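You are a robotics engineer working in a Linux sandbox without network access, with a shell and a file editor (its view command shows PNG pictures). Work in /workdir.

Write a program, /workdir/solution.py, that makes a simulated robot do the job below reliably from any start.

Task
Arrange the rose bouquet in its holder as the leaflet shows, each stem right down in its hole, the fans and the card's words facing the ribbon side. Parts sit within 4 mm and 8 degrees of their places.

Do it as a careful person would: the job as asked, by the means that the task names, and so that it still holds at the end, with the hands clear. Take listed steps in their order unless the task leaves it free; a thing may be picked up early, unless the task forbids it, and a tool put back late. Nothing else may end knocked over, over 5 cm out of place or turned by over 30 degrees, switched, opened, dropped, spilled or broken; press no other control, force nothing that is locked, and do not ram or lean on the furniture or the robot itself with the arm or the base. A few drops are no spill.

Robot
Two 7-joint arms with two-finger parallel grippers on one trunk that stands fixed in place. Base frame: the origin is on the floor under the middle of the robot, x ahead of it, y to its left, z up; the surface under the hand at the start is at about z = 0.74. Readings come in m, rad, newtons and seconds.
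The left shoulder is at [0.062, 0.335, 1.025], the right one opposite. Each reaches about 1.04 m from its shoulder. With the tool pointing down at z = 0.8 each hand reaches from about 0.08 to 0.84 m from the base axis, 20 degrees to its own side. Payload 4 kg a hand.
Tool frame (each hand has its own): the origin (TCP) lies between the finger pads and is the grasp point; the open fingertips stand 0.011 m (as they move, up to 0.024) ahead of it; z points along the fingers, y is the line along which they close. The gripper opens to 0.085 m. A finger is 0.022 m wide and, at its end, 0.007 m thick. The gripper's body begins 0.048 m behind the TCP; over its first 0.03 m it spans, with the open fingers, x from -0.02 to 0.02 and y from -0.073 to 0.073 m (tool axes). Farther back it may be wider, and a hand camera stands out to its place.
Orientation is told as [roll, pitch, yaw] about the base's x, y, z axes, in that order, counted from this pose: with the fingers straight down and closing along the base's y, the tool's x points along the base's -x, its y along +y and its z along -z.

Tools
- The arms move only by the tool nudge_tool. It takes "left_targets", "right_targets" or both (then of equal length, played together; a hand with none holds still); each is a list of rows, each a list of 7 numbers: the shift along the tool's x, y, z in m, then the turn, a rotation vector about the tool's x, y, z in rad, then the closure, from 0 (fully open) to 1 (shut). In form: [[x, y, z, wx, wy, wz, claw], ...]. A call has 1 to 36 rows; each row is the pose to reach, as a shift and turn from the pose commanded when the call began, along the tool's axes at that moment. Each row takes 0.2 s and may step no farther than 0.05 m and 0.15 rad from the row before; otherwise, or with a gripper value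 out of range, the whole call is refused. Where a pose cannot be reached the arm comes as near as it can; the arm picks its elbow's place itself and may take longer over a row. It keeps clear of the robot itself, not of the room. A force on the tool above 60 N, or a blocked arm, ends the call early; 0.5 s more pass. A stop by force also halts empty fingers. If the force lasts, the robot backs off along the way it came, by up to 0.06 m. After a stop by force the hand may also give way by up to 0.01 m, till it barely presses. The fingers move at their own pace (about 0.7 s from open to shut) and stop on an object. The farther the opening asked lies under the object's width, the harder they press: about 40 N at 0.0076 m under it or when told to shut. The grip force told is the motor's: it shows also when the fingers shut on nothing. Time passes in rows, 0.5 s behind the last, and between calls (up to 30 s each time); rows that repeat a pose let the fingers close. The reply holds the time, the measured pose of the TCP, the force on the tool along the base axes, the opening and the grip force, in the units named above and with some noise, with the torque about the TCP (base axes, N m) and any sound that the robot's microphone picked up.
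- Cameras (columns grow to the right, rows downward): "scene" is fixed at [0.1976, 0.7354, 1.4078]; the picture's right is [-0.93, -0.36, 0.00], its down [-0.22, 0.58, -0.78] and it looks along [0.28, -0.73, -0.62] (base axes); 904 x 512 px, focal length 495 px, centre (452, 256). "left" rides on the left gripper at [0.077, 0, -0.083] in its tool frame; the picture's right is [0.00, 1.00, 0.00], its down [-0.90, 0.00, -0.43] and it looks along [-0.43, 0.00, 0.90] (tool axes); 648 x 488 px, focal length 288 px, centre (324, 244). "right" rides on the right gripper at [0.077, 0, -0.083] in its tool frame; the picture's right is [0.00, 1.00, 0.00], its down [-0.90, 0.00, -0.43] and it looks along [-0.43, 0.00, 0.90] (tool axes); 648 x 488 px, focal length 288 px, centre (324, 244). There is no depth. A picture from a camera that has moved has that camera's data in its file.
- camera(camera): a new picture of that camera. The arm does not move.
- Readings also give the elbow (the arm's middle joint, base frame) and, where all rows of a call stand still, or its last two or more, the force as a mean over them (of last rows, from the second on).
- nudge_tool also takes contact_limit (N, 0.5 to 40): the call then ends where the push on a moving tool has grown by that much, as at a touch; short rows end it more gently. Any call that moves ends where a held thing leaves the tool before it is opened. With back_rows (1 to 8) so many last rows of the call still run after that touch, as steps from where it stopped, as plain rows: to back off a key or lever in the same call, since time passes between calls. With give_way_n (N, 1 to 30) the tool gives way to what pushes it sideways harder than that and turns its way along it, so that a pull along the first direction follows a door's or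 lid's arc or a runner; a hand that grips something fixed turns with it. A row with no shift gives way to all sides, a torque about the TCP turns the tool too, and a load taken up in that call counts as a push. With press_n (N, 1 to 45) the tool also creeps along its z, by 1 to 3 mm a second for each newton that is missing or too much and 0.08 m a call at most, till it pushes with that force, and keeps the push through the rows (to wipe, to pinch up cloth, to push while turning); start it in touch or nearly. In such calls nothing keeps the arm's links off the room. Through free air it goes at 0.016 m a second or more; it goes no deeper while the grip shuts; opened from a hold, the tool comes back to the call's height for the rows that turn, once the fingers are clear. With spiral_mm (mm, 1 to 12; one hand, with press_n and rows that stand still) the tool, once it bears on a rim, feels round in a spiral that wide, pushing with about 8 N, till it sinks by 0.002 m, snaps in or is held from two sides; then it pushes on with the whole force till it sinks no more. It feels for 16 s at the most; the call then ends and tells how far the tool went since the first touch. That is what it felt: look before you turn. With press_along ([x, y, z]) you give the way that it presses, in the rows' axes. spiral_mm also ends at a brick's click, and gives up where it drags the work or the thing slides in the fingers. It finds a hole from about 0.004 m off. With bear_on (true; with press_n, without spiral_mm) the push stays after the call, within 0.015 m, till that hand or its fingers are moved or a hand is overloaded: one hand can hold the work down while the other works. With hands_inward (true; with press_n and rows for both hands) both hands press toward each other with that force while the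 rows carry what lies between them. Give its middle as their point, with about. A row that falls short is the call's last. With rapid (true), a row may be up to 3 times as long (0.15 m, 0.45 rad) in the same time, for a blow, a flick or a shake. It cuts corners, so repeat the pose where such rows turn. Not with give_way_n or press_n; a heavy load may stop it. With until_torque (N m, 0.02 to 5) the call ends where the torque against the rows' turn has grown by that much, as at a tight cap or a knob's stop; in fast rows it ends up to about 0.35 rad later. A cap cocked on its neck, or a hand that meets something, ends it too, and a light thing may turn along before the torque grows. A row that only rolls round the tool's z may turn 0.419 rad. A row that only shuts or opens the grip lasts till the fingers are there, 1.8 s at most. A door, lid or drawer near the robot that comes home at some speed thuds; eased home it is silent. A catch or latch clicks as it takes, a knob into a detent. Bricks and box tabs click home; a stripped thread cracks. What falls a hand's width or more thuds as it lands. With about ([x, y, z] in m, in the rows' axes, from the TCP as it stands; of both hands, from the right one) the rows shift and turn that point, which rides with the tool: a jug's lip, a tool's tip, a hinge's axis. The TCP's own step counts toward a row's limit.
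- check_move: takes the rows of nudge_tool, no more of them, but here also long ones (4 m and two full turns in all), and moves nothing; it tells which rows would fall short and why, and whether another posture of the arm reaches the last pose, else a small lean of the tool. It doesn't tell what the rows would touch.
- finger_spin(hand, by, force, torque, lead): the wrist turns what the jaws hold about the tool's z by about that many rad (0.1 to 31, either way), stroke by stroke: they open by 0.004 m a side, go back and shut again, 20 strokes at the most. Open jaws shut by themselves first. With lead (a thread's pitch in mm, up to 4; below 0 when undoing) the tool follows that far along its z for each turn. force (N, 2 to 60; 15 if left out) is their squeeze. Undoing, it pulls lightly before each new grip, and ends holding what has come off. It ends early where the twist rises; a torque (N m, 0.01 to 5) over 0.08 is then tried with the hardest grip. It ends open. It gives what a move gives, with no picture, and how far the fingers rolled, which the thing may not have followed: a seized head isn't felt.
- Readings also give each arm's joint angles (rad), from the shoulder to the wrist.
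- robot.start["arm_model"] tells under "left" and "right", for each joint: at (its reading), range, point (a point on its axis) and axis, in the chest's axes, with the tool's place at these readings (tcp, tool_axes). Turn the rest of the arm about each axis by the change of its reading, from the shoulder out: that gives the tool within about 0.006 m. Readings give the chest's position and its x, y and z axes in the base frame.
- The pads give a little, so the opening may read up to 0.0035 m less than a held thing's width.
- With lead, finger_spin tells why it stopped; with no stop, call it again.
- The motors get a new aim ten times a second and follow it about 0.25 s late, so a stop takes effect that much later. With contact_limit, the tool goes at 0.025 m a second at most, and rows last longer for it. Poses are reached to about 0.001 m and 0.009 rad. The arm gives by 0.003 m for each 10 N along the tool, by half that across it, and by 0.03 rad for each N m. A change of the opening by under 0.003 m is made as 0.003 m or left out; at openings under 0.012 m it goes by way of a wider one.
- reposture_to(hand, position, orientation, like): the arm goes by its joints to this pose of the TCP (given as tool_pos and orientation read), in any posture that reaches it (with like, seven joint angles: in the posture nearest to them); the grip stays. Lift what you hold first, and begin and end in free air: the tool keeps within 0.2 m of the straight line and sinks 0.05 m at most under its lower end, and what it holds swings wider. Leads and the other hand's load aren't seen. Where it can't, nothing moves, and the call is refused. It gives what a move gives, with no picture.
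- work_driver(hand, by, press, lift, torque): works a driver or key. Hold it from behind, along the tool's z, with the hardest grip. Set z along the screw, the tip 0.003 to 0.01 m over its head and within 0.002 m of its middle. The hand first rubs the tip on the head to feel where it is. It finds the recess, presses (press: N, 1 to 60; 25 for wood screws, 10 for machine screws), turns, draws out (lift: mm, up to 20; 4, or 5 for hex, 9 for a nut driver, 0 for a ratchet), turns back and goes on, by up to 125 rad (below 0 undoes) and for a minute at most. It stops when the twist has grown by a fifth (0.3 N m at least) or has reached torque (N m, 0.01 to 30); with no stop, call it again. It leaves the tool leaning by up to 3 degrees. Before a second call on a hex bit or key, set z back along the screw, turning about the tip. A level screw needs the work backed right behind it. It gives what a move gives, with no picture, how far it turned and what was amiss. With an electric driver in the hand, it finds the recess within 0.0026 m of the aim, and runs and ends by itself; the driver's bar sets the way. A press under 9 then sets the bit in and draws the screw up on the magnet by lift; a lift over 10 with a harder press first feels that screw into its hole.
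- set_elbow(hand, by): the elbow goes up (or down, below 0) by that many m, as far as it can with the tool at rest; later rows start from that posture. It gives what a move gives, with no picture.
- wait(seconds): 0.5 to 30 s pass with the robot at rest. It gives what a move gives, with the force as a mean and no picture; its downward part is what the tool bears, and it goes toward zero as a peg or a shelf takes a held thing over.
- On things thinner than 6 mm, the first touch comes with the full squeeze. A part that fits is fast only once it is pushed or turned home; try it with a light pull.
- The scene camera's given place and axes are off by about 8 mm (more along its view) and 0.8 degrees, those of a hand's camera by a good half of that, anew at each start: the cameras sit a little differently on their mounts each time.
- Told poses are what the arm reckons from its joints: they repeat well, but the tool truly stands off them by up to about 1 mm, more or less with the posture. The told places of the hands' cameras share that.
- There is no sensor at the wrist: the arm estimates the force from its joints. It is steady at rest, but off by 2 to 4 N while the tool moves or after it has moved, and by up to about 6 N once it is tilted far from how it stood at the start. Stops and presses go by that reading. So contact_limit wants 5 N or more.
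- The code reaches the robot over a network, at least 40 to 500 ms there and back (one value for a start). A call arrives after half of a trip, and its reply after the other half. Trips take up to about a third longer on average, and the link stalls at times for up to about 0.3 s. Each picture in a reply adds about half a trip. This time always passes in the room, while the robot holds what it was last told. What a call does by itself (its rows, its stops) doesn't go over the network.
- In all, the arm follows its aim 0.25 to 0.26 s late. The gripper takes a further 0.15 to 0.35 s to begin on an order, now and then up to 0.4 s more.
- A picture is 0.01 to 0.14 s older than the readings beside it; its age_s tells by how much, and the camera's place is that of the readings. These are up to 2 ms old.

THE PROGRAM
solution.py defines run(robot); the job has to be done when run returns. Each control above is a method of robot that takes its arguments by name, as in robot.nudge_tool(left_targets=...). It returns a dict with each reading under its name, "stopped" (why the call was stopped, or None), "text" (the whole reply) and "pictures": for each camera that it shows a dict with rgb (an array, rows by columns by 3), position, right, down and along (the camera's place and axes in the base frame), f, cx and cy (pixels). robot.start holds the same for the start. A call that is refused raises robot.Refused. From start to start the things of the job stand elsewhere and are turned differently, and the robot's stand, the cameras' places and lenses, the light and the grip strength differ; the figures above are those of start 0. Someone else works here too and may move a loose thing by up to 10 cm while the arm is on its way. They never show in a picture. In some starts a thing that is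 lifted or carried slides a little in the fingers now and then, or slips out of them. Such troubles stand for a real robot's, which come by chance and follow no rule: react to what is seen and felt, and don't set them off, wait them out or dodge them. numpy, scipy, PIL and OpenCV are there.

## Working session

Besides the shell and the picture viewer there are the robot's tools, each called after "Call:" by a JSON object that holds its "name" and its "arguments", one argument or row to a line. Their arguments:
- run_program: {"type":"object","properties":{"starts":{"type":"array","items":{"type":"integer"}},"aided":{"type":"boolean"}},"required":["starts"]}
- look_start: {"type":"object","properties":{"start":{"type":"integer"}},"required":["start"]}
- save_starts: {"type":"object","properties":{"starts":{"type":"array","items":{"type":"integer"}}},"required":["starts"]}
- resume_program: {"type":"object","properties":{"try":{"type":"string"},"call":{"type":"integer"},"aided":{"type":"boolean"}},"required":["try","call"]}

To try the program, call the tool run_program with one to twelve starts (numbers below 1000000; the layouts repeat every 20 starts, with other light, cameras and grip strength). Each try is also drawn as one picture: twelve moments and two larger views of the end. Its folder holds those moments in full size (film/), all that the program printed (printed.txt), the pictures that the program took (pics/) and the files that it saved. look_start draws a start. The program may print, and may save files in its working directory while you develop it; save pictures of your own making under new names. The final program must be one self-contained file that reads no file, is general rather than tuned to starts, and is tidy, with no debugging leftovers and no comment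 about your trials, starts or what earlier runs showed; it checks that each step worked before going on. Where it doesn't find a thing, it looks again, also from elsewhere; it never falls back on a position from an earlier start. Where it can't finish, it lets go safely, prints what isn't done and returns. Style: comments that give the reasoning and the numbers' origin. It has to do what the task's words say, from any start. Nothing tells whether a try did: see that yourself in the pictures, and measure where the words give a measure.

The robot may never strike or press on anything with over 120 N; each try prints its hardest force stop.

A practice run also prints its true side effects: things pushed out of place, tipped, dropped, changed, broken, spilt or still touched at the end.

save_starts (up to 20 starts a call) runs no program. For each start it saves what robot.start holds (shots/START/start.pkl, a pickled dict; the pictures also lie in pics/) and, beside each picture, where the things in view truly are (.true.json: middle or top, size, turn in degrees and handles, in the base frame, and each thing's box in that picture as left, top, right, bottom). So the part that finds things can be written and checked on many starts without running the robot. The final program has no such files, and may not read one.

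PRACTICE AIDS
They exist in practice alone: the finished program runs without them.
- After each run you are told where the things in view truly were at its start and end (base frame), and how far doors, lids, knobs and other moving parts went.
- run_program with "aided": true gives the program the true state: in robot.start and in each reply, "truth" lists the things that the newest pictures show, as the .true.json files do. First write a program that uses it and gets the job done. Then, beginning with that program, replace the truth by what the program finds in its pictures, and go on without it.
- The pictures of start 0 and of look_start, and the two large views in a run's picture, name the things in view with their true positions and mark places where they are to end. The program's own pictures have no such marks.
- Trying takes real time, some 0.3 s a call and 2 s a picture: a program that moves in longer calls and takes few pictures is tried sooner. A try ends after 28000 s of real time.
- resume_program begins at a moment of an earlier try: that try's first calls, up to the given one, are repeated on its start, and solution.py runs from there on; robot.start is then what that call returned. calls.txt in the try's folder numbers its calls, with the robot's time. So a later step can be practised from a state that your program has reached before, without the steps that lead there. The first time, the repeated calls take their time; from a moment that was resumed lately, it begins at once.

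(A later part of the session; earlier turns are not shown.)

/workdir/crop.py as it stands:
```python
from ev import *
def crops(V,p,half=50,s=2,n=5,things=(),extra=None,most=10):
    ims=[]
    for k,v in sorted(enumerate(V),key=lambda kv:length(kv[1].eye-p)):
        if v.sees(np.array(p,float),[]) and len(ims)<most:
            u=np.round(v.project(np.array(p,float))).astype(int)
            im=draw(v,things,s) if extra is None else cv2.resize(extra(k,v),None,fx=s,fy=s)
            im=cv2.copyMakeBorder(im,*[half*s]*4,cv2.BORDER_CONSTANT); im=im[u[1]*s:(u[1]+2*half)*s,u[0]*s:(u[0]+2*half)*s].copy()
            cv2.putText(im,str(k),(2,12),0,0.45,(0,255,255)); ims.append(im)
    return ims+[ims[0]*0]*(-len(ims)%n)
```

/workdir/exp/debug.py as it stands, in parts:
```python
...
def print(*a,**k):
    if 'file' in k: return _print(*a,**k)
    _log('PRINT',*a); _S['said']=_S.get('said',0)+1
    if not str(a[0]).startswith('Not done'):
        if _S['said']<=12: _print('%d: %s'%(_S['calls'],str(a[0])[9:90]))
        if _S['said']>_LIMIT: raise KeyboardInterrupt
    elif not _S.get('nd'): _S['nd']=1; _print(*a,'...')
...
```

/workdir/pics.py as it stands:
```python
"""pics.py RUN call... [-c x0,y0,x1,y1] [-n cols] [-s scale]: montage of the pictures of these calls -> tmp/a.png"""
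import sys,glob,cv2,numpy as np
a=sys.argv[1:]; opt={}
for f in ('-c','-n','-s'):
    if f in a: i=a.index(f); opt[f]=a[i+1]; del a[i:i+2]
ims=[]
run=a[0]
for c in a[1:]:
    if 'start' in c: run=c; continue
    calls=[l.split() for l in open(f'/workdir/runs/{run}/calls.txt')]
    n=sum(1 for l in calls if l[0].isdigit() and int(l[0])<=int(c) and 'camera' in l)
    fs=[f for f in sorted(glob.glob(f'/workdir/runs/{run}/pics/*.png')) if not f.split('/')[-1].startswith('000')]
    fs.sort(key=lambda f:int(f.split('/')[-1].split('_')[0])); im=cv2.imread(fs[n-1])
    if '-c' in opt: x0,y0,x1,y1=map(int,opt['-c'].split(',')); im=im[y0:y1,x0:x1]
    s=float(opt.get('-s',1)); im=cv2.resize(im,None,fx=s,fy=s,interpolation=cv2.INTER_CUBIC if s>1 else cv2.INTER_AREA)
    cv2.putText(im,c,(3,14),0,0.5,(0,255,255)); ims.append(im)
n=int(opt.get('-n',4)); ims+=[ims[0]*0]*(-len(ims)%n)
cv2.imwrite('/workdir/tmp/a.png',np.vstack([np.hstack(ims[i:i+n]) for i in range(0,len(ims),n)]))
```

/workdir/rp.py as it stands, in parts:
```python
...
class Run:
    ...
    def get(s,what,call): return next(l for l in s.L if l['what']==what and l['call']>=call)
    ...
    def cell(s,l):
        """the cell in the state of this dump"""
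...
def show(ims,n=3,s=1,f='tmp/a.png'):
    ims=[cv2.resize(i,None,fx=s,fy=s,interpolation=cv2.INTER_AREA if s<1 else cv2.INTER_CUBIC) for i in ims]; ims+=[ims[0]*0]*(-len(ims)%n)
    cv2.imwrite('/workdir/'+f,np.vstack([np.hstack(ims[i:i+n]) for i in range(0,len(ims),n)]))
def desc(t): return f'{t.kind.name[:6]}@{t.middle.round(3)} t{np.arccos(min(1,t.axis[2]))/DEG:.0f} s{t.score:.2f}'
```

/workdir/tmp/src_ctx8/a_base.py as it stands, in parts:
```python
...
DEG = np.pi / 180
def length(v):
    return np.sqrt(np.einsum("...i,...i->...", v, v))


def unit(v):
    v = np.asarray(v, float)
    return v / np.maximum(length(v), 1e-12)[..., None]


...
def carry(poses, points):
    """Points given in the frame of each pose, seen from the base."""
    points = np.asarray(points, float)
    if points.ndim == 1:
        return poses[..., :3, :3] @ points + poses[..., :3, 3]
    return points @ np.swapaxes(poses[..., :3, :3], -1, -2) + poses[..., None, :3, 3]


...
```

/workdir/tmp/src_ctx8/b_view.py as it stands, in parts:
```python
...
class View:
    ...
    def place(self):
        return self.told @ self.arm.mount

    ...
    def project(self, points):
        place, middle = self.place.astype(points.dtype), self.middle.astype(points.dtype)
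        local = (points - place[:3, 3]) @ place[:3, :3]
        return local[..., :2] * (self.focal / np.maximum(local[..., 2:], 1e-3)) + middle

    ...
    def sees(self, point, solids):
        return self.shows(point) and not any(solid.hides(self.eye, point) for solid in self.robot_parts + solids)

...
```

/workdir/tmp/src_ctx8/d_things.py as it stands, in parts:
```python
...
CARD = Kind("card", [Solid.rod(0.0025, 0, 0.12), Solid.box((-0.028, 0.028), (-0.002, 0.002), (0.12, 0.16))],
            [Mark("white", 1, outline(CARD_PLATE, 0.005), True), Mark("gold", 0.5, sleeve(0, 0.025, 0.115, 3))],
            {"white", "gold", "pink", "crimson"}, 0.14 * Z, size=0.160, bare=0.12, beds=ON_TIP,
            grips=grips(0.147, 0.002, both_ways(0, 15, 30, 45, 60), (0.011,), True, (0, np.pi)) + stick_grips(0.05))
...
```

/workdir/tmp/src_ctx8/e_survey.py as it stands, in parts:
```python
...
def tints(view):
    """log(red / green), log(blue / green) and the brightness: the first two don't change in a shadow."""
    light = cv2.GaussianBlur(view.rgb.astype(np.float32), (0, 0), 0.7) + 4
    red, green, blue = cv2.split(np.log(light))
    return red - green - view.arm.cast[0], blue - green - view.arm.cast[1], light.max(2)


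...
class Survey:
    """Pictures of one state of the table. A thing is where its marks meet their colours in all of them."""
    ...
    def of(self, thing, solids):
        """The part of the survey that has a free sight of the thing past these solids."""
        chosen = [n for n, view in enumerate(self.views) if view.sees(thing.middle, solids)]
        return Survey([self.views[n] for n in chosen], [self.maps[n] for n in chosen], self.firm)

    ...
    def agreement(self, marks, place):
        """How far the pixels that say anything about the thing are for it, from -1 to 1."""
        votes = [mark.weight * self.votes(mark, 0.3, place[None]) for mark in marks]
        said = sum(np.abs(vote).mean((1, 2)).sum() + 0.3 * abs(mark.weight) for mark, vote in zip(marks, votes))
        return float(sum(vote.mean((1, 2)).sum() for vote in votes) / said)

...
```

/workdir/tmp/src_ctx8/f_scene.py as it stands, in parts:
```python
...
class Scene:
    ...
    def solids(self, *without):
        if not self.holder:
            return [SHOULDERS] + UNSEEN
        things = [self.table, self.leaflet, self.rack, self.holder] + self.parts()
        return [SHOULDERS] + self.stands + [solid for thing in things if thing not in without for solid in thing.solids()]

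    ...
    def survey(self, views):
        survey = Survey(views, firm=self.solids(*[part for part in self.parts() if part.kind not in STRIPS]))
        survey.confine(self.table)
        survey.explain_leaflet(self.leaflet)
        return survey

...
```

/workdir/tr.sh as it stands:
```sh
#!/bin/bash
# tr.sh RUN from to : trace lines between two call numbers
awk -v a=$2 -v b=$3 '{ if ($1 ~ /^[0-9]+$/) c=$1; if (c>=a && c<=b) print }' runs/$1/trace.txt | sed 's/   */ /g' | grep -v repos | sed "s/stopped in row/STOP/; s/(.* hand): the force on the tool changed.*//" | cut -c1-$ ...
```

```bash
cd /workdir; ./tr.sh 022_start107 1085 1270 150 | grep -v "> choose\|follow\|> take\|> look" | head -90
```

```text
1089 2023.6 < take_stock 5 loose
 card@[ 0.588 -0.413 0.828] t3 s0.95 err[ -1.6 -30.5 50.9] tt91
 eucal@[ 0.482 -0.598 0.754] t93 s0.91 err[ 0.6 1.4 -1.1] tt92 [0.1s]
1089 2023.6 < choose right eucal@[ 0.482 -0.598 0.754] t93 s0.91 err[ 0.6 1.4 -1.1] tt92 slant -90 w0.029 cost 5.1 -> LAY [0.7s]
1089 2023.6 < choose right eucal@[ 0.582 -0.207 0.758] t87 s0.86 err[ 5.1 0.5 -0.3] tt93 slant 90 w0.029 cost 3.3 -> LAY [2.5s]
1102 2044.4 < take_stock 5 loose
 eucal@[ 0.577 -0.21 0.758] t93 s0.90 err[-0. -1.9 -0.3] tt93 [0.1s]
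1102 2044.4 < choose right eucal@[ 0.577 -0.21 0.758] t93 s0.90 err[-0. -1.9 -0.3] tt93 slant -115 w0.029 cost 3.8 -> LAY [1.9s]
1102 2044.4 > pick eucalyptus sprig [ 0.576 -0.2094 0.7715]
1103 2048.2 r nudge [ 0.5757 -0.1855 0.9203] F [-1.1 0.9 1.2] w38.5 g0 
1109 2057.8 < still_there True 1.00 eucal@[ 0.577 -0.21 0.758] t93 s0.90 err[-0. -1.9 -0.3] tt93 [0.1s]
1110 2061.3 r nudge 6.0 [ 0.5745 -0.2139 0.7821] F [-1.1 0.3 2.6] w38.5 g0 
1111 2063.6 r nudge 6.0 [ 0.5758 -0.2091 0.7722] F [0.5 0.3 1.3] w38.5 g0 
1113 2066.3 r nudge [ 0.5758 -0.2091 0.7725] F [0.2 0.3 2. ] w36.9 g44 
1114 2067.9 r nudge [ 0.5758 -0.2091 0.7725] F [0.5 0.4 1.3] w38.7 g0 
1115 2070.2 ! SETBACK pick the fingers shut to 37 mm on the eucalyptus sprig
1115 2070.2 PRINT Setback: the fingers shut to 37 mm on the eucalyptus sprig
1127 2083.1 < take_stock 5 loose
 eucal@[ 0.577 -0.209 0.758] t93 s0.90 err[ 0.4 -1.5 0.1] tt93 [0.1s]
1127 2083.1 < choose right eucal@[ 0.577 -0.209 0.758] t93 s0.90 err[ 0.4 -1.5 0.1] tt93 slant 115 w0.029 cost 3.8 -> LAY [2.1s]
1127 2083.1 > pick eucalyptus sprig [ 0.5766 -0.2091 0.7719]
1132 2091.1 < still_there True 0.95 eucal@[ 0.577 -0.209 0.758] t93 s0.90 err[ 0.4 -1.5 0.1] tt93 [0.1s]
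1133 2094.7 r nudge 6.0 [ 0.5747 -0.2137 0.7833] F [-0.6 1.7 2.6] w38.7 g0 
1134 2097.0 r nudge 6.0 [ 0.5763 -0.2084 0.7716] F [-2. 0.5 3.6] w38.7 g0 
1136 2100.1 r nudge [ 0.577 -0.2085 0.7734] F [-0.3 1.3 4.3] w23.9 g44 
1137 2103.8 r nudge [ 0.5774 -0.2095 0.8416] F [-1.6 0.9 1.8] w16.9 g44 
1137 2103.8 > lay_down 
1143 2120.0 r nudge 6.0 [ 0.7579 -0.3879 0.7899] F [-0.3 -0.4 1.3] w16.9 g43 
1144 2123.3 r nudge 6.0 [ 0.7596 -0.3892 0.7738] F [-1.6 -0.7 5.3] w16.9 g44 
1144 2123.3 > let_go off [ 1.3 -0.8 1.8] mm
1145 2125.4 r nudge [ 0.7595 -0.3891 0.7737] F [-0.7 0. 1.4] w35.6 g0 
1146 2128.4 < lay_down eucal@[ 0.762 -0.39 0.757] t92 s1.00 err[107.6 -61.8 -7.4] tt100 [2.5s]
1146 2128.4 < choose right eucal@[ 0.762 -0.39 0.757] t92 s1.00 err[107.6 -61.8 -7.4] tt100 slant -30 w0.029 cost 1.5 -> eucalyptus sprig in hole 5 of
1158 2144.1 < take_stock 5 loose
 eucal@[ 0.762 -0.39 0.757] t92 s-0.40 err[107.6 -61.8 -7.4] tt100 [1.3s]
1171 2161.8 < take_stock 5 loose
 NEW eucal@[ 0.725 -0.401 0.879] t31 s0.44 err[ 8.6 -7.6 -35.9] tt89 [1.2s]
1171 2161.8 < choose right eucal@[ 0.725 -0.401 0.879] t31 s0.44 err[ 8.6 -7.6 -35.9] tt89 slant 0 w0.029 cost 0.6 -> eucalyptus sprig in hole 5 of th
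1184 2182.8 < take_stock 5 loose
 card@[ 0.588 -0.413 0.828] t3 s0.95 err[ -1.6 -30.5 50.9] tt91
 eucal@[ 0.725 -0.401 0.879] t31 s0.29 err[ 8.6 -7.6 -35.9] tt89 [1.1s]
1196 2195.2 < take_stock 5 loose
 eucal@[ 0.725 -0.401 0.879] t31 s0.30 err[ 8.6 -7.6 -35.9] tt89 [1.2s]
1196 2195.2 < choose right eucal@[ 0.482 -0.598 0.754] t93 s0.91 err[ 0.6 1.4 -1.1] tt92 slant -90 w0.029 cost 5.1 -> LAY [0.8s]
1196 2195.2 < choose right eucal@[ 0.482 -0.598 0.754] t93 s0.91 err[ 0.6 1.4 -1.1] tt92 slant -90 w0.029 cost 5.1 -> LAY [0.9s]
1210 2216.1 < take_stock 5 loose
 eucal@[ 0.475 -0.597 0.746] t94 s0.45 err[ 4.5 -8.5 -9.5] tt92
 NEW eucal@[ 0.488 -0.55 0.806] t146 s0.54 err[26.2 16.5 35. ] tt106 [1.2s]
1210 2216.1 < choose right eucal@[ 0.488 -0.55 0.806] t146 s0.54 err[26.2 16.5 35. ] tt106 slant 115 w0.0047 cost 5.4 -> LAY [1.9s]
1210 2216.1 > pick eucalyptus sprig [ 0.4635 -0.5522 0.8702]
1211 2221.2 r nudge [ 0.4243 -0.6136 0.9084] F [ 0.8 -0.3 1.6] w16.4 g0 
1215 2227.8 < still_there True -0.41 eucal@[ 0.488 -0.55 0.806] t146 s0.54 err[26.2 16.5 35. ] tt106 [0.1s]
1216 2231.5 r nudge 6.0 [ 0.4687 -0.5556 0.8812] F [-0.2 0.1 1.8] w16.4 g0 
1217 2234.0 r nudge 6.0 [ 0.4631 -0.5519 0.8704] F [-1.4 -0.5 2.4] w16.4 g0 
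1219 2236.7 r nudge [ 0.4634 -0.552 0.87 ] F [-1.3 -0.4 2.2] w0.0 g35 
1220 2237.8 r wait [ 0.4633 -0.552 0.87 ] F [-1.3 -0.4 2.1] w0.0 g35 
1221 2239.0 r wait [ 0.4633 -0.552 0.87 ] F [-1.3 -0.5 2.2] w0.0 g35 
1222 2240.2 r wait [ 0.4633 -0.552 0.87 ] F [-1.3 -0.4 2.2] w0.0 g36 
1223 2241.8 r nudge [ 0.4633 -0.552 0.87 ] F [-1.3 -0.4 2.1] w16.1 g0 
1224 2243.9 ! SETBACK pick the fingers shut to 0 mm on the eucalyptus sprig
1224 2243.9 PRINT Setback: the fingers shut to 0 mm on the eucalyptus sprig
1238 2266.4 < take_stock 5 loose
 eucal@[ 0.47 -0.589 0.755] t92 s0.89 err[ 0. -0.4 -0.3] tt92
 eucal@[ 0.486 -0.562 0.782] t138 s0.49 err[24.4 4.9 10.8] tt106 [0.2s]
1238 2266.4 < choose right eucal@[ 0.486 -0.562 0.782] t138 s0.49 err[24.4 4.9 10.8] tt106 slant 115 w0.0047 cost 5.4 -> LAY [2.0s]
1238 2266.4 > pick eucalyptus sprig [ 0.4539 -0.5701 0.842 ]
1245 2277.4 < still_there True -0.18 eucal@[ 0.486 -0.562 0.782] t138 s0.49 err[24.4 4.9 10.8] tt106 [0.1s]
1246 2281.0 r nudge 6.0 [ 0.4584 -0.5737 0.8523] F [-1.3 0.2 1.7] w16.1 g0 
1247 2283.2 r nudge 6.0 [ 0.4531 -0.5705 0.8422] F [-0.6 0.6 1.9] w16.1 g0 
1249 2286.0 r nudge [ 0.4532 -0.5705 0.8422] F [-0.2 -0.1 2. ] w0.0 g36 
1250 2287.1 r wait [ 0.4532 -0.5705 0.8422] F [-0.2 -0.1 2. ] w0.0 g36 
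1251 2288.3 r wait [ 0.4532 -0.5705 0.8422] F [-0.1 0. 2. ] w0.0 g35 
1252 2289.4 r wait [ 0.4532 -0.5705 0.8422] F [-0.1 0. 2.1] w0.0 g36 
1253 2291.1 r nudge [ 0.4532 -0.5705 0.8422] F [-0.2 0. 2.1] w16.1 g0 
1254 2293.1 ! SETBACK pick the fingers shut to 0 mm on the eucalyptus sprig
1254 2293.1 PRINT Setback: the fingers shut to 0 mm on the eucalyptus sprig
```

```bash
cd /workdir; python3 - <<'EOF'
from crop import *
for name,key in (('022_start107','card'),('022_start106','card')):
    R=Run(name); last=None
    for c,s in sorted(R.snaps.items()):
        t=[x for x in s['truth'] if key in x['name']]
        if not t: continue
        t=max(t,key=lambda x:x['n']); cur=(np.array(t['centre']),t.get('tilt'))
        if last is None or length(cur[0]-last[0])>0.003: print(name,c,cur); last=cur
EOF
```

```text
022_start107 7 (array([ 0.587, -0.413,  0.828]), 3)
022_start107 887 (array([ 0.59 , -0.382,  0.777]), 91)
022_start107 2004 (array([ 0.552, -0.39 ,  0.751]), 90)
022_start107 2261 (array([ 0.437, -0.409,  0.92 ]), 2)
022_start107 2275 (array([ 0.437, -0.409,  0.828]), 3)
022_start107 2310 (array([ 0.417, -0.352,  0.95 ]), 1)
022_start107 2312 (array([ 0.401, -0.351,  0.95 ]), 1)
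022_start107 2314 (array([ 0.385, -0.349,  0.951]), 1)
022_start107 2316 (array([ 0.369, -0.347,  0.949]), 1)
022_start107 2325 (array([ 0.446, -0.109,  1.012]), 1)
022_start107 2338 (array([ 0.447, -0.111,  0.874]), 2)
022_start106 7 (array([ 0.626, -0.459,  0.828]), 2)
022_start106 1020 (array([ 0.634, -0.462,  0.828]), 6)
022_start106 1023 (array([ 0.665, -0.423,  0.828]), 5)
022_start106 1026 (array([ 0.665, -0.427,  0.828]), 4)
022_start106 1030 (array([ 0.658, -0.423,  0.828]), 4)
022_start106 1035 (array([ 0.648, -0.397,  0.827]), 8)
022_start106 1114 (array([ 0.649, -0.403,  0.828]), 4)
```

```bash
cd /workdir; ./tr.sh 022_start107 770 890 170 | grep -v "> choose\|> take\|> look" | head -70; echo; ./tr.sh 022_start106 1000 1036 170 | grep -v "> choose\|> take" | head -40
```

```text
 770 1418.1 r nudge 6.0 [ 0.5001 -0.5649 0.7913] F [-0.9 0.9 2.1] w41.6 g43 
 771 1421.4 r nudge 6.0 [ 0.4998 -0.5649 0.7738] F [-1.2 1.4 5.7] w41.6 g43 
 771 1421.4 > let_go off [ 0. -0.2 0.4] mm
 772 1423.5 r nudge [ 0.4998 -0.565 0.7739] F [-0.6 0.7 1.7] w47.6 g0 
 773 1426.3 < lay_down white@[ 0.492 -0.602 0.755] t80 s1.00 err[-0.9 -2.6 -5.4] tt90 [1.1s]
 773 1426.3 < choose right white@[ 0.492 -0.602 0.755] t80 s1.00 err[-0.9 -2.6 -5.4] tt90 slant -40 w0.041 cost 2.5 -> white rose in hole 2 of the middle row [0.8s]
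 785 1441.2 < take_stock 8 loose
 white@[ 0.493 -0.602 0.757] t83 s0.92 err[0.4 1.5 1.5] tt85 [0.2s]
 785 1441.2 < choose right white@[ 0.493 -0.602 0.757] t83 s0.92 err[0.4 1.5 1.5] tt85 slant -30 w0.041 cost 3.5 -> white rose in hole 2 of the middle row [1.4s]
 785 1441.2 > pick white rose [ 0.5024 -0.5562 0.7668]
 786 1444.5 r nudge [ 0.5073 -0.5685 0.9198] F [0.9 1.5 0.2] w51.5 g0 
 786 1444.5 NO ROUTE right
 786 1444.5 NO ROUTE right
 787 1448.3 r nudge 6.0 [ 0.5072 -0.5683 0.9598] F [-0.9 1.3 0.7] w51.5 g0 
 787 1448.3 ! SETBACK pick no clear way for the right arm
 787 1448.3 PRINT Setback: no clear way for the right arm
 787 1448.3 < choose right white@[ 0.493 -0.602 0.757] t83 s0.92 err[0.4 1.5 1.5] tt85 slant -30 w0.041 cost 3.5 -> white rose in hole 2 of the middle row [1.5s]
 801 1469.7 < take_stock 8 loose
 white@[ 0.493 -0.601 0.758] t83 s0.92 err[0.2 1.7 1.5] tt85 [0.2s]
 801 1469.7 < choose right white@[ 0.493 -0.601 0.758] t83 s0.92 err[0.2 1.7 1.5] tt85 slant -30 w0.041 cost 3.3 -> white rose in hole 2 of the middle row [0.7s]
 801 1469.7 > pick white rose [ 0.5021 -0.5519 0.7699]
 802 1472.3 NO ROUTE right
 802 1472.3 NO ROUTE right
 803 1476.1 r nudge 6.0 [ 0.4755 -0.6058 0.9617] F [-0.6 0.8 1.2] w51.5 g0 
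 803 1476.1 ! SETBACK pick no clear way for the right arm
 803 1476.1 PRINT Setback: no clear way for the right arm
 803 1476.1 < choose right white@[ 0.493 -0.601 0.758] t83 s0.92 err[0.2 1.7 1.5] tt85 slant -30 w0.041 cost 3.3 -> white rose in hole 2 of the middle row [0.8s]
 815 1490.2 < take_stock 8 loose
 white@[ 0.493 -0.602 0.758] t83 s0.92 err[0.3 1.5 1.5] tt85 [0.2s]
 815 1490.2 < choose right white@[ 0.493 -0.602 0.758] t83 s0.92 err[0.3 1.5 1.5] tt85 slant -40 w0.041 cost 2.7 -> white rose in hole 2 of the middle row [0.8s]
 815 1490.2 > pick white rose [ 0.5034 -0.5505 0.7754]
 822 1501.7 < still_there True 0.99 white@[ 0.493 -0.602 0.758] t83 s0.92 err[0.3 1.5 1.5] tt85 [0.0s]
 823 1505.4 r nudge 6.0 [ 0.5044 -0.542 0.7842] F [-0.7 2. 1.4] w51.5 g0 
 824 1507.7 r nudge 6.0 [ 0.5036 -0.5504 0.7751] F [0.4 1. 1.5] w51.5 g0 
 826 1510.4 r nudge [ 0.5037 -0.5503 0.7752] F [0.3 1. 1.5] w41.6 g44 
 827 1514.2 > gauge_stem 
 839 1534.2 < find_held 0.93 pics [833, 835, 837, 839] [0.1s]
 839 1534.2 < gauge_stem tip [-0.1 2.3 -1.5] tilt [ 1.3 -1.5] white@[ 0.388 -0.195 0.935] t41 s0.00 err[-1.3 1.4 -3.6] tt40 [0.7s]
 839 1534.2 > seat white rose in hole 2 of the middle row goal [ 0.4855 -0.0686 0.774 ]
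 845 1545.0 < follow holder moved False 0.23 pics [845] [0.1s]
 846 1551.1 r nudge 6.0 [ 0.4722 -0.0647 0.926 ] F [-0.1 -0.5 2.2] w40.3 g41 
 847 1552.1 r nudge 6.0 [ 0.4722 -0.0646 0.9261] F [-0.1 -0.5 2.3] w40.3 g40 
 849 1557.4 r nudge 6.0 [ 0.472 -0.0644 0.9067] F [-1.6 0.2 2.8] w40.3 g40 
 850 1562.0 r nudge 7.0 [ 0.4722 -0.0644 0.878 ] F [-1.6 0.9 3.1] w40.3 g40 STOP 20 
 851 1563.1 > let_go off [ 0.7 -0.4 -4.1] mm
 852 1564.8 r nudge [ 0.4728 -0.0647 0.8788] F [-0.6 -0.3 2.2] w46.8 g0 
 853 1567.8 < choose right red r@[ 0.616 -0.399 0.775] t103 s0.79 err[3.2 1. 1.5] tt105 slant 90 w0.041 cost 2.8 -> LAY [2.8s]
 865 1588.7 < follow rack moved False 0.61 pics [856, 859, 862, 865] [0.0s]
 865 1588.7 < take_stock 7 loose
 red r@[ 0.615 -0.4 0.773] t104 s0.89 err[1.7 0.3 0.1] tt105
 eucal@[ 0.651 -0.329 0.764] t102 s0.93 err[ 0.6 0. -0.9] tt101 [0.3s]
 865 1588.7 < choose right red r@[ 0.615 -0.4 0.773] t104 s0.89 err[1.7 0.3 0.1] tt105 slant 90 w0.041 cost 3.1 -> LAY [0.6s]
 865 1588.7 > pick red rose [ 0.6549 -0.3905 0.7729]
 866 1591.5 r nudge [ 0.5576 -0.3278 0.9054] F [0.7 1.8 1.7] w50.7 g0 
 870 1598.0 < still_there True 0.97 red r@[ 0.615 -0.4 0.773] t104 s0.89 err[1.7 0.3 0.1] tt105 [0.0s]
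 871 1601.7 r nudge 6.0 [ 0.6573 -0.3894 0.7843] F [0.2 2.1 2.6] w50.7 g0 
 872 1604.0 r nudge 6.0 [ 0.655 -0.3902 0.773 ] F [-0.9 -0.1 2.4] w50.7 g0 
 874 1606.7 r nudge [ 0.6551 -0.3902 0.773 ] F [-0.9 -0.1 2.3] w41.6 g43 
 875 1610.4 > lay_down 
 875 1610.4 NO ROUTE right
 875 1610.4 NO ROUTE right
 876 1616.5 r nudge 6.0 [ 0.655 -0.3913 0.8837] F [-1.8 1.3 0.6] w41.6 g43 
 876 1616.5 ! SETBACK lay_down no clear way for the right arm
 876 1616.5 PRINT Setback: no clear way for the right arm
 876 1616.5 > lay_down 
 876 1616.5 NO ROUTE right
 876 1616.5 NO ROUTE right
 877 1622.7 r nudge 6.0 [ 0.655 -0.3912 0.9232] F [-0.6 0. 0.7] w41.6 g43 
 877 1622.7 ! SETBACK lay_down no clear way for the right arm
 877 1622.7 PRINT Setback: no clear way for the right arm

1002 1896.6 < find_held 0.92 pics [996, 998, 1000, 1002] [0.1s]
1002 1896.6 < gauge_stem tip [-0.3 -0.2 0.5] tilt [-1.9 -0. ] red r@[ 0.43 -0.187 0.952] t42 s0.00 err[ 0.7 -0.6 1.9] tt42 [0.6s]
1002 1896.6 > seat red rose in hole 4 of the back row goal [ 0.4962 -0.1286 0.794 ]
1009 1912.1 < follow holder moved False 0.06 pics [1009] [0.2s]
1010 1918.5 r nudge 6.0 [ 0.5053 -0.1413 0.9443] F [-0.5 1.8 0.1] w41.3 g44 
1011 1919.7 r nudge 6.0 [ 0.505 -0.1418 0.9441] F [-0.4 1.5 0.1] w41.3 g44 
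1013 1925.1 r nudge 6.0 [ 0.5057 -0.1413 0.9245] F [-0.4 1.5 1.3] w41.3 g44 
1014 1929.7 r nudge 7.0 [ 0.5058 -0.1412 0.8989] F [-1.2 1.7 1. ] w41.3 g44 STOP 19 
1015 1930.9 > let_go off [ 0.6 0.1 -1.6] mm
1016 1932.7 r nudge [ 0.5056 -0.1412 0.8991] F [-0.7 2.2 -0.4] w47.3 g0 
1017 1935.7 < choose right eucal@[ 0.693 -0.429 0.754] t94 s0.92 err[ 6.9 -4.5 -0.7] tt92 slant 90 w0.029 cost 2.6 -> LAY [1.5s]
1017 1935.7 > look_closely right eucal@[ 0.693 -0.429 0.754] t94 s0.92 err[ 6.9 -4.5 -0.7] tt92
1030 1956.8 < follow rack moved True 0.62 pics [1020, 1023, 1026, 1030] [0.2s]
1030 1956.8 < take_stock 5 loose
 NEW eucal@[ 0.71 -0.413 0.753] t95 s0.56 err[ 2.5 -0.6 -2.1] tt92 [1.1s]
1030 1956.8 < choose right eucal@[ 0.71 -0.413 0.753] t95 s0.56 err[ 2.5 -0.6 -2.1] tt92 slant 90 w0.0047 cost 2.9 -> LAY [1.2s]
1030 1956.8 > pick eucalyptus sprig [ 0.6944 -0.3765 0.775 ]
1031 1962.1 r nudge [ 0.6876 -0.4521 0.9174] F [-0.2 2.6 -1.4] w12.5 g0 
1035 1965.6 < still_there True 0.99 eucal@[ 0.71 -0.413 0.753] t95 s0.56 err[ 1.5 -0.6 -2.1] tt92 [0.0s]
1036 1968.2 r nudge 6.0 [ 0.6971 -0.3796 0.8192] F [ 2.2 0.2 -0.8] w12.5 g0 STOP 7 
```

```bash
cd /workdir; python3 - <<'EOF'
from crop import *
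R=Run('022_start106')
for c in (965,1017,1030,1050):
    d=R.get('choose',c); cell=R.cell(d); sc=cell.scene
    print(d['call'],[desc(t) for t in sc.loose],sc.rack.place[:2,3],np.arctan2(sc.rack.place[1,0],sc.rack.place[0,0])/DEG)
for c in (1009,1020,1023,1026,1030,1035):
    print(c,R.snaps[c]['tools']['right'][:3,3],[(t['name'][:6],t['centre']) for t in R.snaps[c]['truth'] if t['n']==R.snaps[c]['n'] and ('rack' in t['name'] or 'euc' in t['name'] or 'card' in t['name'] or 'leaf' in t['name'])])
EOF
python3 pics.py 022_start106 965 1020 1023 1026 1030 1035 -n 3 -s 0.8; cat runs/022_start106/calls.txt | sed -n 1016,1036p | cut -c1-150
```

```text
965 ['fan@[0.621 0.247 0.878] t2 s0.87', 'fan@[0.643 0.133 0.878] t4 s0.88', 'red ro@[ 0.512 -0.29   0.771] t81 s0.92', 'eucaly@[ 0.711 -0.454  0.752] t94 s0.92', 'eucaly@[ 0.692 -0.317  0.752] t90 s0.93', 'card@[ 0.312 -0.559  0.746] t143 s0.55'] [ 0.5163 -0.3793] 0.30344306362829104
1017 ['fan@[0.621 0.247 0.878] t2 s0.87', 'fan@[0.643 0.133 0.878] t4 s0.88', 'eucaly@[ 0.711 -0.454  0.752] t94 s0.92', 'eucaly@[ 0.692 -0.317  0.752] t90 s0.93', 'card@[ 0.312 -0.559  0.746] t143 s0.55'] [ 0.5163 -0.3793] 0.30344306362829104
1030 ['fan@[0.621 0.247 0.878] t2 s0.87', 'fan@[0.643 0.133 0.878] t4 s0.88', 'eucaly@[ 0.692 -0.317  0.752] t90 s0.93', 'card@[ 0.312 -0.559  0.746] t143 s0.55', 'eucaly@[ 0.721 -0.441  0.75 ] t95 s0.56'] [ 0.6131 -0.3512] 8.523849751905102
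1050 ['fan@[0.621 0.247 0.878] t2 s0.87', 'fan@[0.643 0.133 0.878] t4 s0.88', 'eucaly@[ 0.692 -0.317  0.752] t90 s0.93', 'card@[ 0.312 -0.559  0.746] t143 s0.55', 'eucaly@[ 0.722 -0.442  0.755] t93 s0.85'] [ 0.6006 -0.3307] 10.636279424507626
1009 [ 0.5042 -0.1402  1.0386] [('eucaly', [0.693, -0.284, 0.755]), ('eucaly', [0.686, -0.424, 0.755]), ('card p', [0.626, -0.46, 0.828])]
1020 [ 0.6456 -0.4628  0.9082] [('eucaly', [0.693, -0.284, 0.755]), ('eucaly', [0.686, -0.424, 0.755]), ('card p', [0.634, -0.462, 0.828])]
1023 [ 0.6951 -0.403   0.9166] [('eucaly', [0.694, -0.284, 0.755]), ('eucaly', [0.707, -0.412, 0.755]), ('card p', [0.665, -0.423, 0.828])]
1026 [ 0.6844 -0.4251  0.9195] [('eucaly', [0.694, -0.284, 0.755]), ('eucaly', [0.707, -0.412, 0.755]), ('card p', [0.665, -0.427, 0.828])]
1030 [ 0.6876 -0.4523  0.9178] [('eucaly', [0.694, -0.284, 0.755]), ('eucaly', [0.707, -0.412, 0.755]), ('card p', [0.658, -0.423, 0.828])]
1035 [ 0.695  -0.3799  0.8335] [('eucaly', [0.694, -0.284, 0.755]), ('eucaly', [0.708, -0.412, 0.755]), ('card p', [0.648, -0.397, 0.827])]
1016 1932.7 s nudge_tool
1017 1935.7 s nudge_tool
1018 1937.8 s check_move
1019 1940.4 s nudge_tool
1020 1940.7 s camera
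1021 1941.2 s check_move
1022 1944.5 s nudge_tool
1023 1945.0 s camera
1024 1945.4 s check_move
1025 1949.8 s nudge_tool
1026 1950.0 s camera
1027 1950.5 s check_move
1028 1954.1 s nudge_tool
1029 1956.8 s reposture_to
1030 1957.1 s camera
1031 1962.1 s nudge_tool
1032 1962.5 s check_move
1033 1964.4 s nudge_tool
1034 1965.6 s nudge_tool
1035 1965.9 s camera
1036 1968.2 s nudge_tool
```

View /workdir/tmp/a.png

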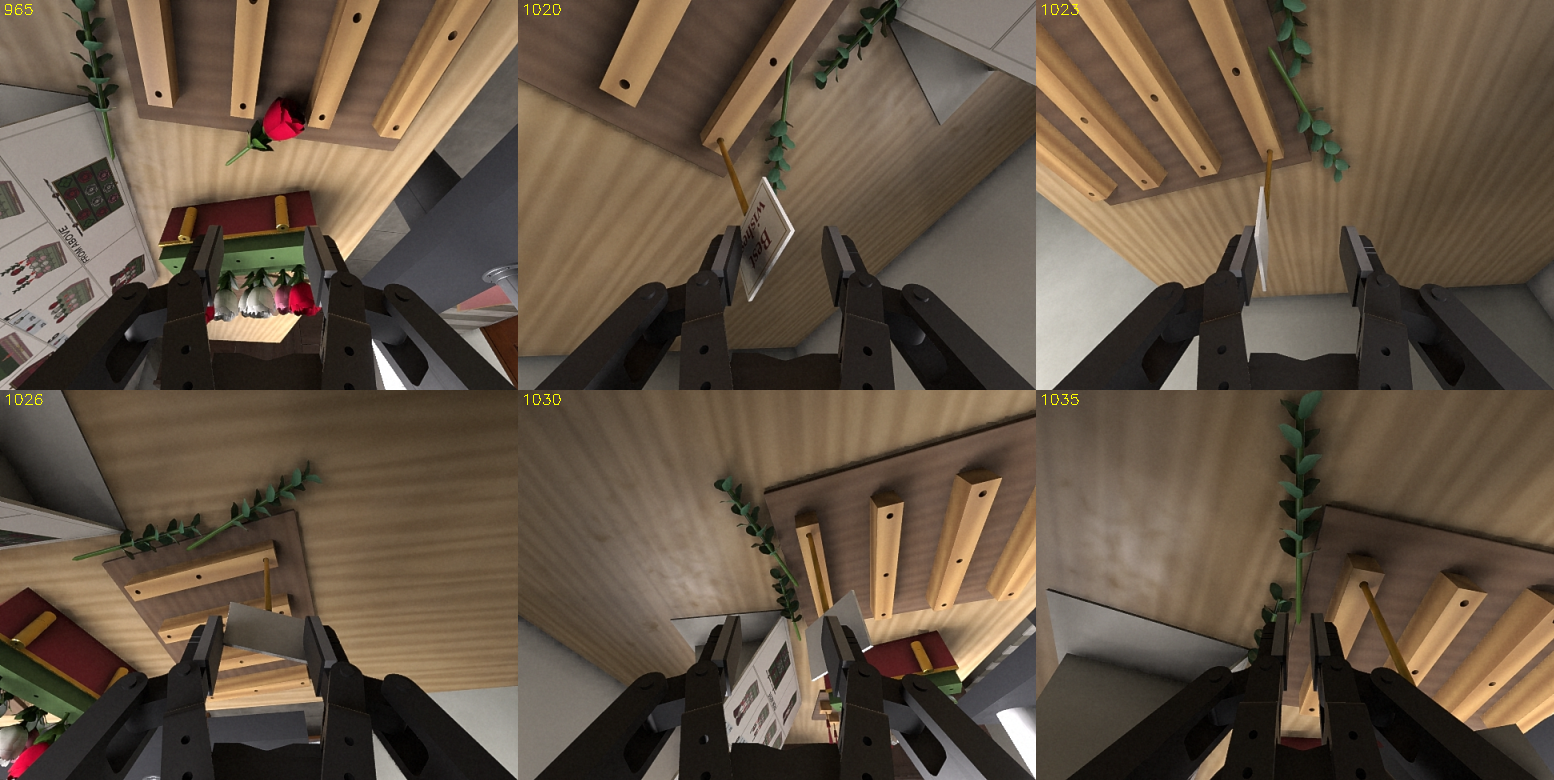

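```bash
cd /workdir; awk '{ if ($1 ~ /^[0-9]+$/) c=$1; if ($0 ~ /card@/) print c, $0 }' runs/022_start106/trace.txt | sed 's/   */ /g' | cut -c1-150 | head; ./tr.sh 022_start106 0 90 200 | grep -v nudge | head -40
```

```text
67 NEW card@[ 0.63 -0.459 0.828] t3 s0.78 err[ 3.9 -0.2 -0.1] tt2
516 card@[ 0.629 -0.46 0.828] t4 s0.60 err[ 2.7 0.2 -0.2] tt3
587 card@[ 0.629 -0.46 0.828] t4 s0.33 err[ 2.7 0.2 -0.2] tt3
663 card@[ 0.629 -0.46 0.828] t4 s0.33 err[ 2.7 0.2 -0.2] tt3
722 NEW card@[ 0.527 -0.3 0.766] t102 s0.65 err[-98.9 159.5 -62.4] tt3 [0.8s]
944 NEW card@[ 0.343 -0.54 0.794] t143 s0.55 [0.6s]
1190 NEW card@[ 0.816 -0.265 0.786] t114 s0.68 [1.9s]
 4 9.4 > survey_table 
 67 85.7 > take_stock pics [7, 10, 13, 16, 20, 23, 26, 29, 32, 35, 38, 41, 46, 49, 52, 55, 58, 61, 64, 67]
 67 85.7 < take_stock 17 loose
 NEW tall @[0.551 0.201 0.789] t0 s0.91 err[-0.5 1.1 -1.1] tt0
 NEW mediu@[0.477 0.178 0.779] t0 s0.95 err[ 0. 1.8 -0.8] tt0
 NEW low s@[0.404 0.221 0.769] t0 s0.94 err[ 0. 1.9 -0.7] tt0
 NEW fan@[0.623 0.245 0.843] t2 s0.87
 NEW fan@[0.645 0.134 0.843] t4 s0.88
 NEW card@[ 0.63 -0.459 0.828] t3 s0.78 err[ 3.9 -0.2 -0.1] tt2
 NEW red r@[ 0.555 -0.459 0.802] t2 s0.95 err[ 3.4 0.4 -0. ] tt2
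 NEW red r@[ 0.555 -0.381 0.802] t2 s0.94 err[ 2.3 0.4 -0. ] tt2
 NEW pink @[ 0.399 -0.379 0.802] t2 s0.93 err[ 2.6 0.6 -0. ] tt2
 NEW white@[ 0.477 -0.38 0.802] t1 s0.87 err[ 2.8 0.8 -0. ] tt2
 NEW white@[ 0.426 -0.302 0.769] t86 s0.96 err[ 4.2 -0.8 1.6] tt89
 NEW red r@[ 0.536 -0.259 0.762] t79 s0.91 err[ 0.8 -0.7 -0.6] tt83
 NEW red r@[ 0.495 -0.484 0.77 ] t100 s0.83 err[ 2.8 -2. -0.4] tt100
 NEW pink @[ 0.358 -0.3 0.759] t89 s0.83 err[ 2.3 1.8 -0.8] tt89
 NEW white@[ 0.374 -0.502 0.757] t86 s0.90 err[ 4.9 -1.9 -0.9] tt88
 NEW eucal@[ 0.693 -0.429 0.754] t94 s0.92 err[ 6.9 -4.5 -0.7] tt92
 NEW eucal@[ 0.696 -0.286 0.752] t90 s0.93 err[ 3.5 -2.2 -3. ] tt92 [17.7s]
 67 85.7 > choose 1
 67 85.7 < choose left low s@[0.404 0.221 0.769] t0 s0.94 err[ 0. 1.9 -0.7] tt0 slant 0 w0.044 cost 0.2 -> low strip [0.9s]
 67 85.7 > inspect left
 77 128.4 < follow holder moved False 0.71 pics [70, 73, 77] [0.1s]
 77 128.4 < measure_holes holde@[ 0.522 -0.075 0.775] t0 s0.49 err[-0.5 1.5 -0. ] tt0 15:[ 0.3 -0.4] [0.1s]
 77 128.4 > look_closely left low s@[0.404 0.221 0.769] t0 s0.94 err[ 0. 1.9 -0.7] tt0
 89 144.9 > take_stock pics [80, 83, 86, 89]
 89 144.9 < take_stock 17 loose
 NEW mediu@[0.477 0.177 0.779] t0 s0.91 err[-0.4 1.4 -0.8] tt0
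 NEW low s@[0.404 0.22 0.769] t0 s0.93 err[ 0. 1.4 -0.5] tt0 [0.1s]
 89 144.9 > choose 1
 89 144.9 < choose left low s@[0.404 0.22 0.769] t0 s0.93 err[ 0. 1.4 -0.5] tt0 slant 0 w0.044 cost 0.2 -> low strip [0.8s]
 89 144.9 > pick low strip [0.404 0.2204 0.7992]
```

```bash
cd /workdir; python3 - <<'EOF'
from crop import *
R=Run('022_start106'); ims=[]
for c in (516,587,663):
    d=R.get('stock',c); cell=R.cell(d); sc=cell.scene; V=R.of(d); card=next(t for t in sc.loose if t.kind is CARD)
    S=sc.survey(V); own=S.of(card,sc.solids(card))
    print(d['call'],len(V),len(own.views),[round(float(abs(unit(v.eye-card.middle)@card.place[:3,1])),2) for v in own.views],[round(own.agreement([m],card.place),2) for m in CARD.marks] if own.views else '')
    ims+=crops(V,carry(card.place,0.11*Z),half=90,s=1,n=6,things=[card])[:6] if any(v.sees(carry(card.place,0.11*Z),[]) for v in V) else []
for c in (722,944,1190):
    d=R.get('stock',c); V=R.of(d); card=next(t for t in R.cell(R.get('choose',c)).scene.loose if t.kind is CARD)
    ims+=crops(V,carry(card.place,0.11*Z),half=90,s=1,n=6,things=[card])[:6]
show(ims,6,1.3)
EOF
```

```text
516 3 3 [0.7, 0.11, 0.16] [0.51, 0.18]
587 3 3 [0.63, 0.04, 0.08] [-0.6, 0.24]
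663 4 0 [] 
```

View /workdir/tmp/a.png

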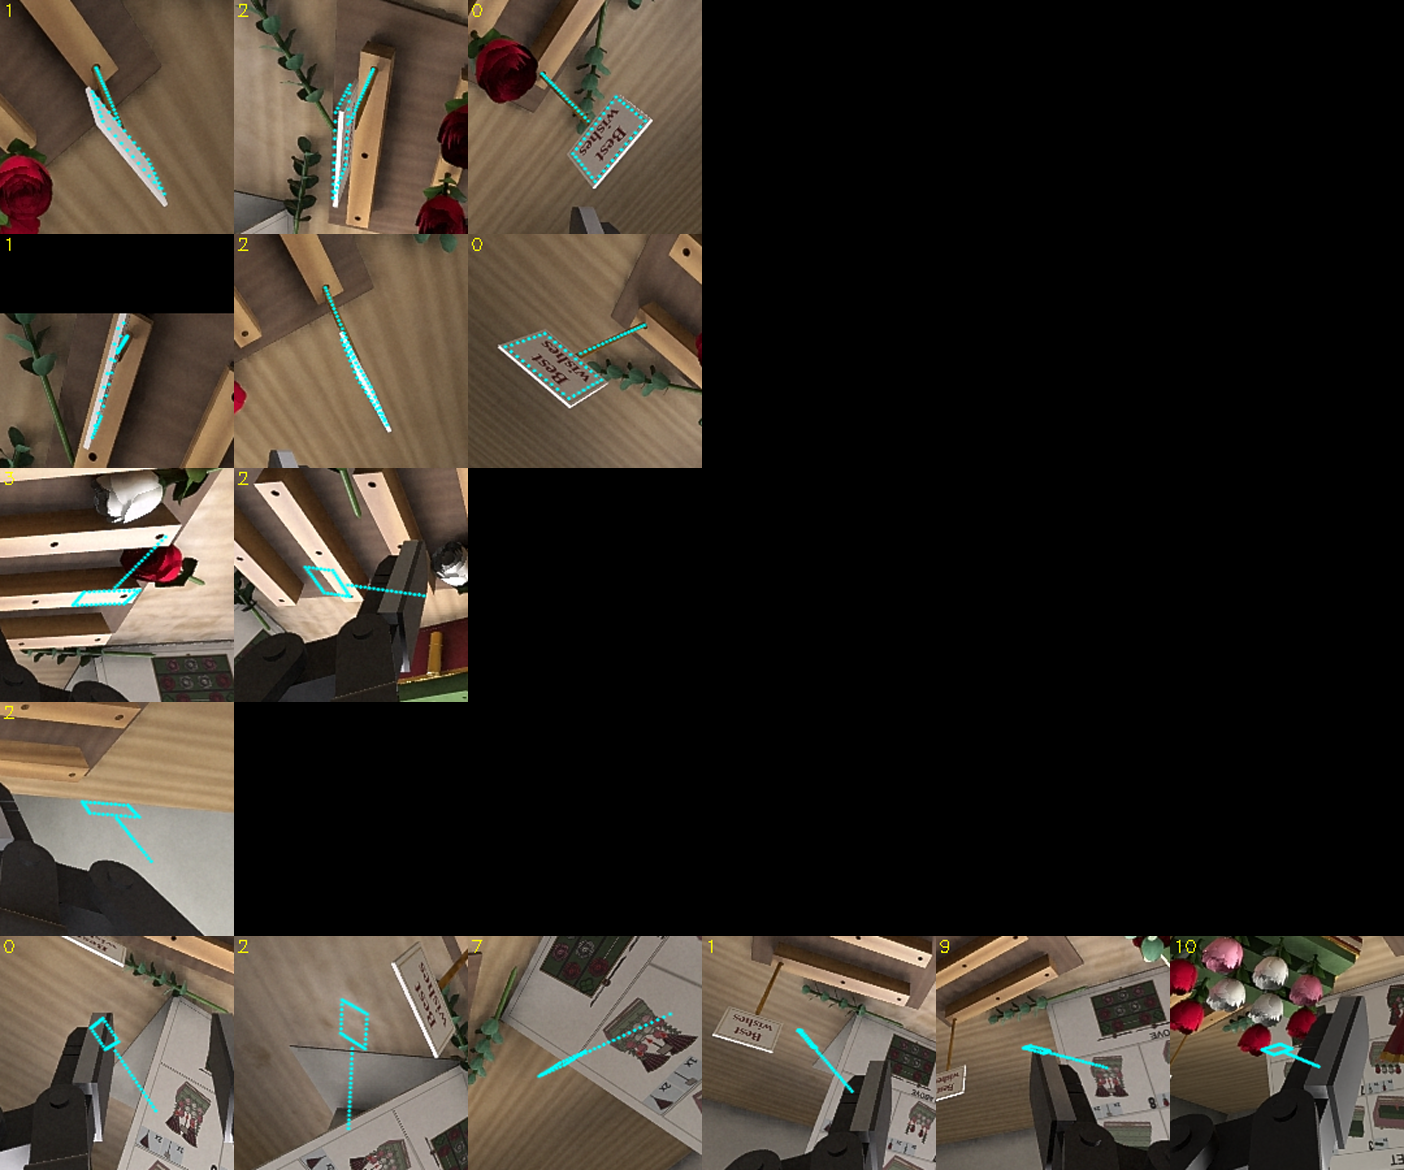

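```bash
cd /workdir; cat t7.py | head -40; cat ev.py; python3 - <<'EOF'
from crop import *
R=Run('022_start106'); ims=[]
for c in (516,587):
    d=R.get('stock',c); cell=R.cell(d); sc=cell.scene; V=R.of(d); card=next(t for t in sc.loose if t.kind is CARD)
    S=Survey(V); p=carry(card.place,0.1*Z)
    ims+=crops(V,p,half=90,s=1,n=3)
    ims+=crops(V,p,half=90,s=1,n=3,extra=lambda k,v:np.dstack([S.maps[k]['white'],S.maps[k]['gold'],S.maps[k]['gold']]))
    for v in V:
        u=v.project(carry(card.place,np.outer([0.04,0.07,0.1],Z))).round().astype(int); r,b,br=tints(v)
        print([(v.rgb[y,x].tolist(),round(float(r[y,x]),2),round(float(b[y,x]),2)) for x,y in u if 0<=y<488 and 0<=x<648])
show(ims,6,1.4)
EOF
```

```text
from t4 import *
def stream(f):
    out=[]
    with open(f,'rb') as h:
        while True:
            try: out.append(pickle.load(h))
            except Exception: return out
if __name__=='__main__':
    L=stream('runs/016_start28/log.pkl')
    st=[l for l in L if l['what']=='choose'][-1]['state']
    print(st['furn'][0])
    ims=[]
    for k in (8,0,3,5):
        s=pickle.load(open(f'shots/{k}/start.pkl','rb')); ims.append(bgr(s['pictures']['scene']['rgb']))
    cv2.imwrite('tmp/a.png',np.vstack([np.hstack(ims[:2]),np.hstack(ims[2:])]))
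from rp import *
def truth_of(views):
    T=[]
    for v in views:
        for t in v.snap['truth']:
            if not any(o['name']==t['name'] and np.abs(np.subtract(o['centre'],t['centre'])).max()<0.006 for o in T): T.append(t)
    return T
def data(n):
    if n.isdigit():
        cell,V,T=load(int(n)); return V['R']+V['L'],T
    r=Run(n); V=r.of(r.get('stock',0))
    for arm in (r.c.left,r.c.right):
        own=[v for v in V if v.arm is arm]
        if np.allclose(arm.mount,np.eye(4)): calibrate(arm,own); balance(arm,own)
    return V,truth_of(V)
def report(sc,T):
    out=[]
    for t in [sc.holder]+sc.loose:
        nm=t.kind.name.split(); key={'holder':'holder','rose':'rose','strip':nm[0],'card':'card','sprig':'euc','fan':'fan'}[nm[-1]]
        c=carry(t.place,{'holder':0.035}.get(key,-t.kind.size/2 if nm[-1]=='strip' else t.kind.size/2)*Z)
        tr=min([x for x in T if key in x['name']],key=lambda x:length(c-x['centre']),default=None)
        if tr is None or key=='fan':
            if t.score<0.7: out.append(f'{key} {t.score:.2f}')
            continue
        e=length(c-tr['centre'])*1000; dt=np.arccos(min(1,t.axis[2]))/DEG-tr['tilt']
        if e>5 or abs(dt)>6 or t.score<0.5: out.append(f"{'**' if e>11 or abs(dt)>12 else ''}{nm[0][:3]}{tr['tilt']}:{e:.0f}/{dt:.0f}/{t.score:.2f}"+(f'@{t.middle.round(2)}'.replace(' ',',') if e>11 else ''))
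    miss=collections.Counter(s.kind.name for s in sc.slots); miss.subtract(t.kind.name for t in sc.loose)
    return ' '.join(out)+(' MISSING '+str(list((+miss).elements()))+str([t['centre'] for t in T if 'rose' in t['name'] and min(length(carry(p.place,0.054*Z)-t['centre']) for p in sc.loose)>0.02]) if +miss else '')
if __name__=='__main__':
  for n in sys.argv[1:]:
    V,T=data(n); t0=time.process_time(); sc=Scene()
    try: sc.find_furniture(V); sc.take_stock(sc.survey(V),[])
    except Setback as e: print(n,e); continue
    print(n,report(sc,T),round(time.process_time()-t0),flush=True)
    pickle.dump([(t.kind.name,t.place,t.score,t.standing) for t in [sc.table,sc.leaflet,sc.rack,sc.holder]+sc.loose],open(f'tmp/found{n.split("start")[-1]}.pkl','wb'))
[([81, 47, 9], 0.47, -1.08), ([97, 61, 16], 0.41, -1.0), ([94, 56, 9], 0.43, -1.21)]
[([118, 84, 41], 0.32, -0.69), ([103, 73, 33], 0.31, -0.72), ([104, 74, 32], 0.32, -0.77)]
[([121, 86, 48], 0.29, -0.49), ([81, 53, 18], 0.3, -0.56), ([163, 142, 127], 0.15, -0.15)]
[([98, 59, 13], 0.44, -1.11), ([84, 50, 12], 0.46, -1.19), ([86, 47, 8], 0.52, -1.24)]
[([67, 49, 33], 0.25, -0.32), ([113, 95, 84], 0.18, -0.16), ([87, 70, 62], 0.17, -0.12)]
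[([132, 89, 35], 0.38, -0.9), ([100, 66, 19], 0.37, -0.99), ([255, 244, 236], 0.06, -0.06)]
```

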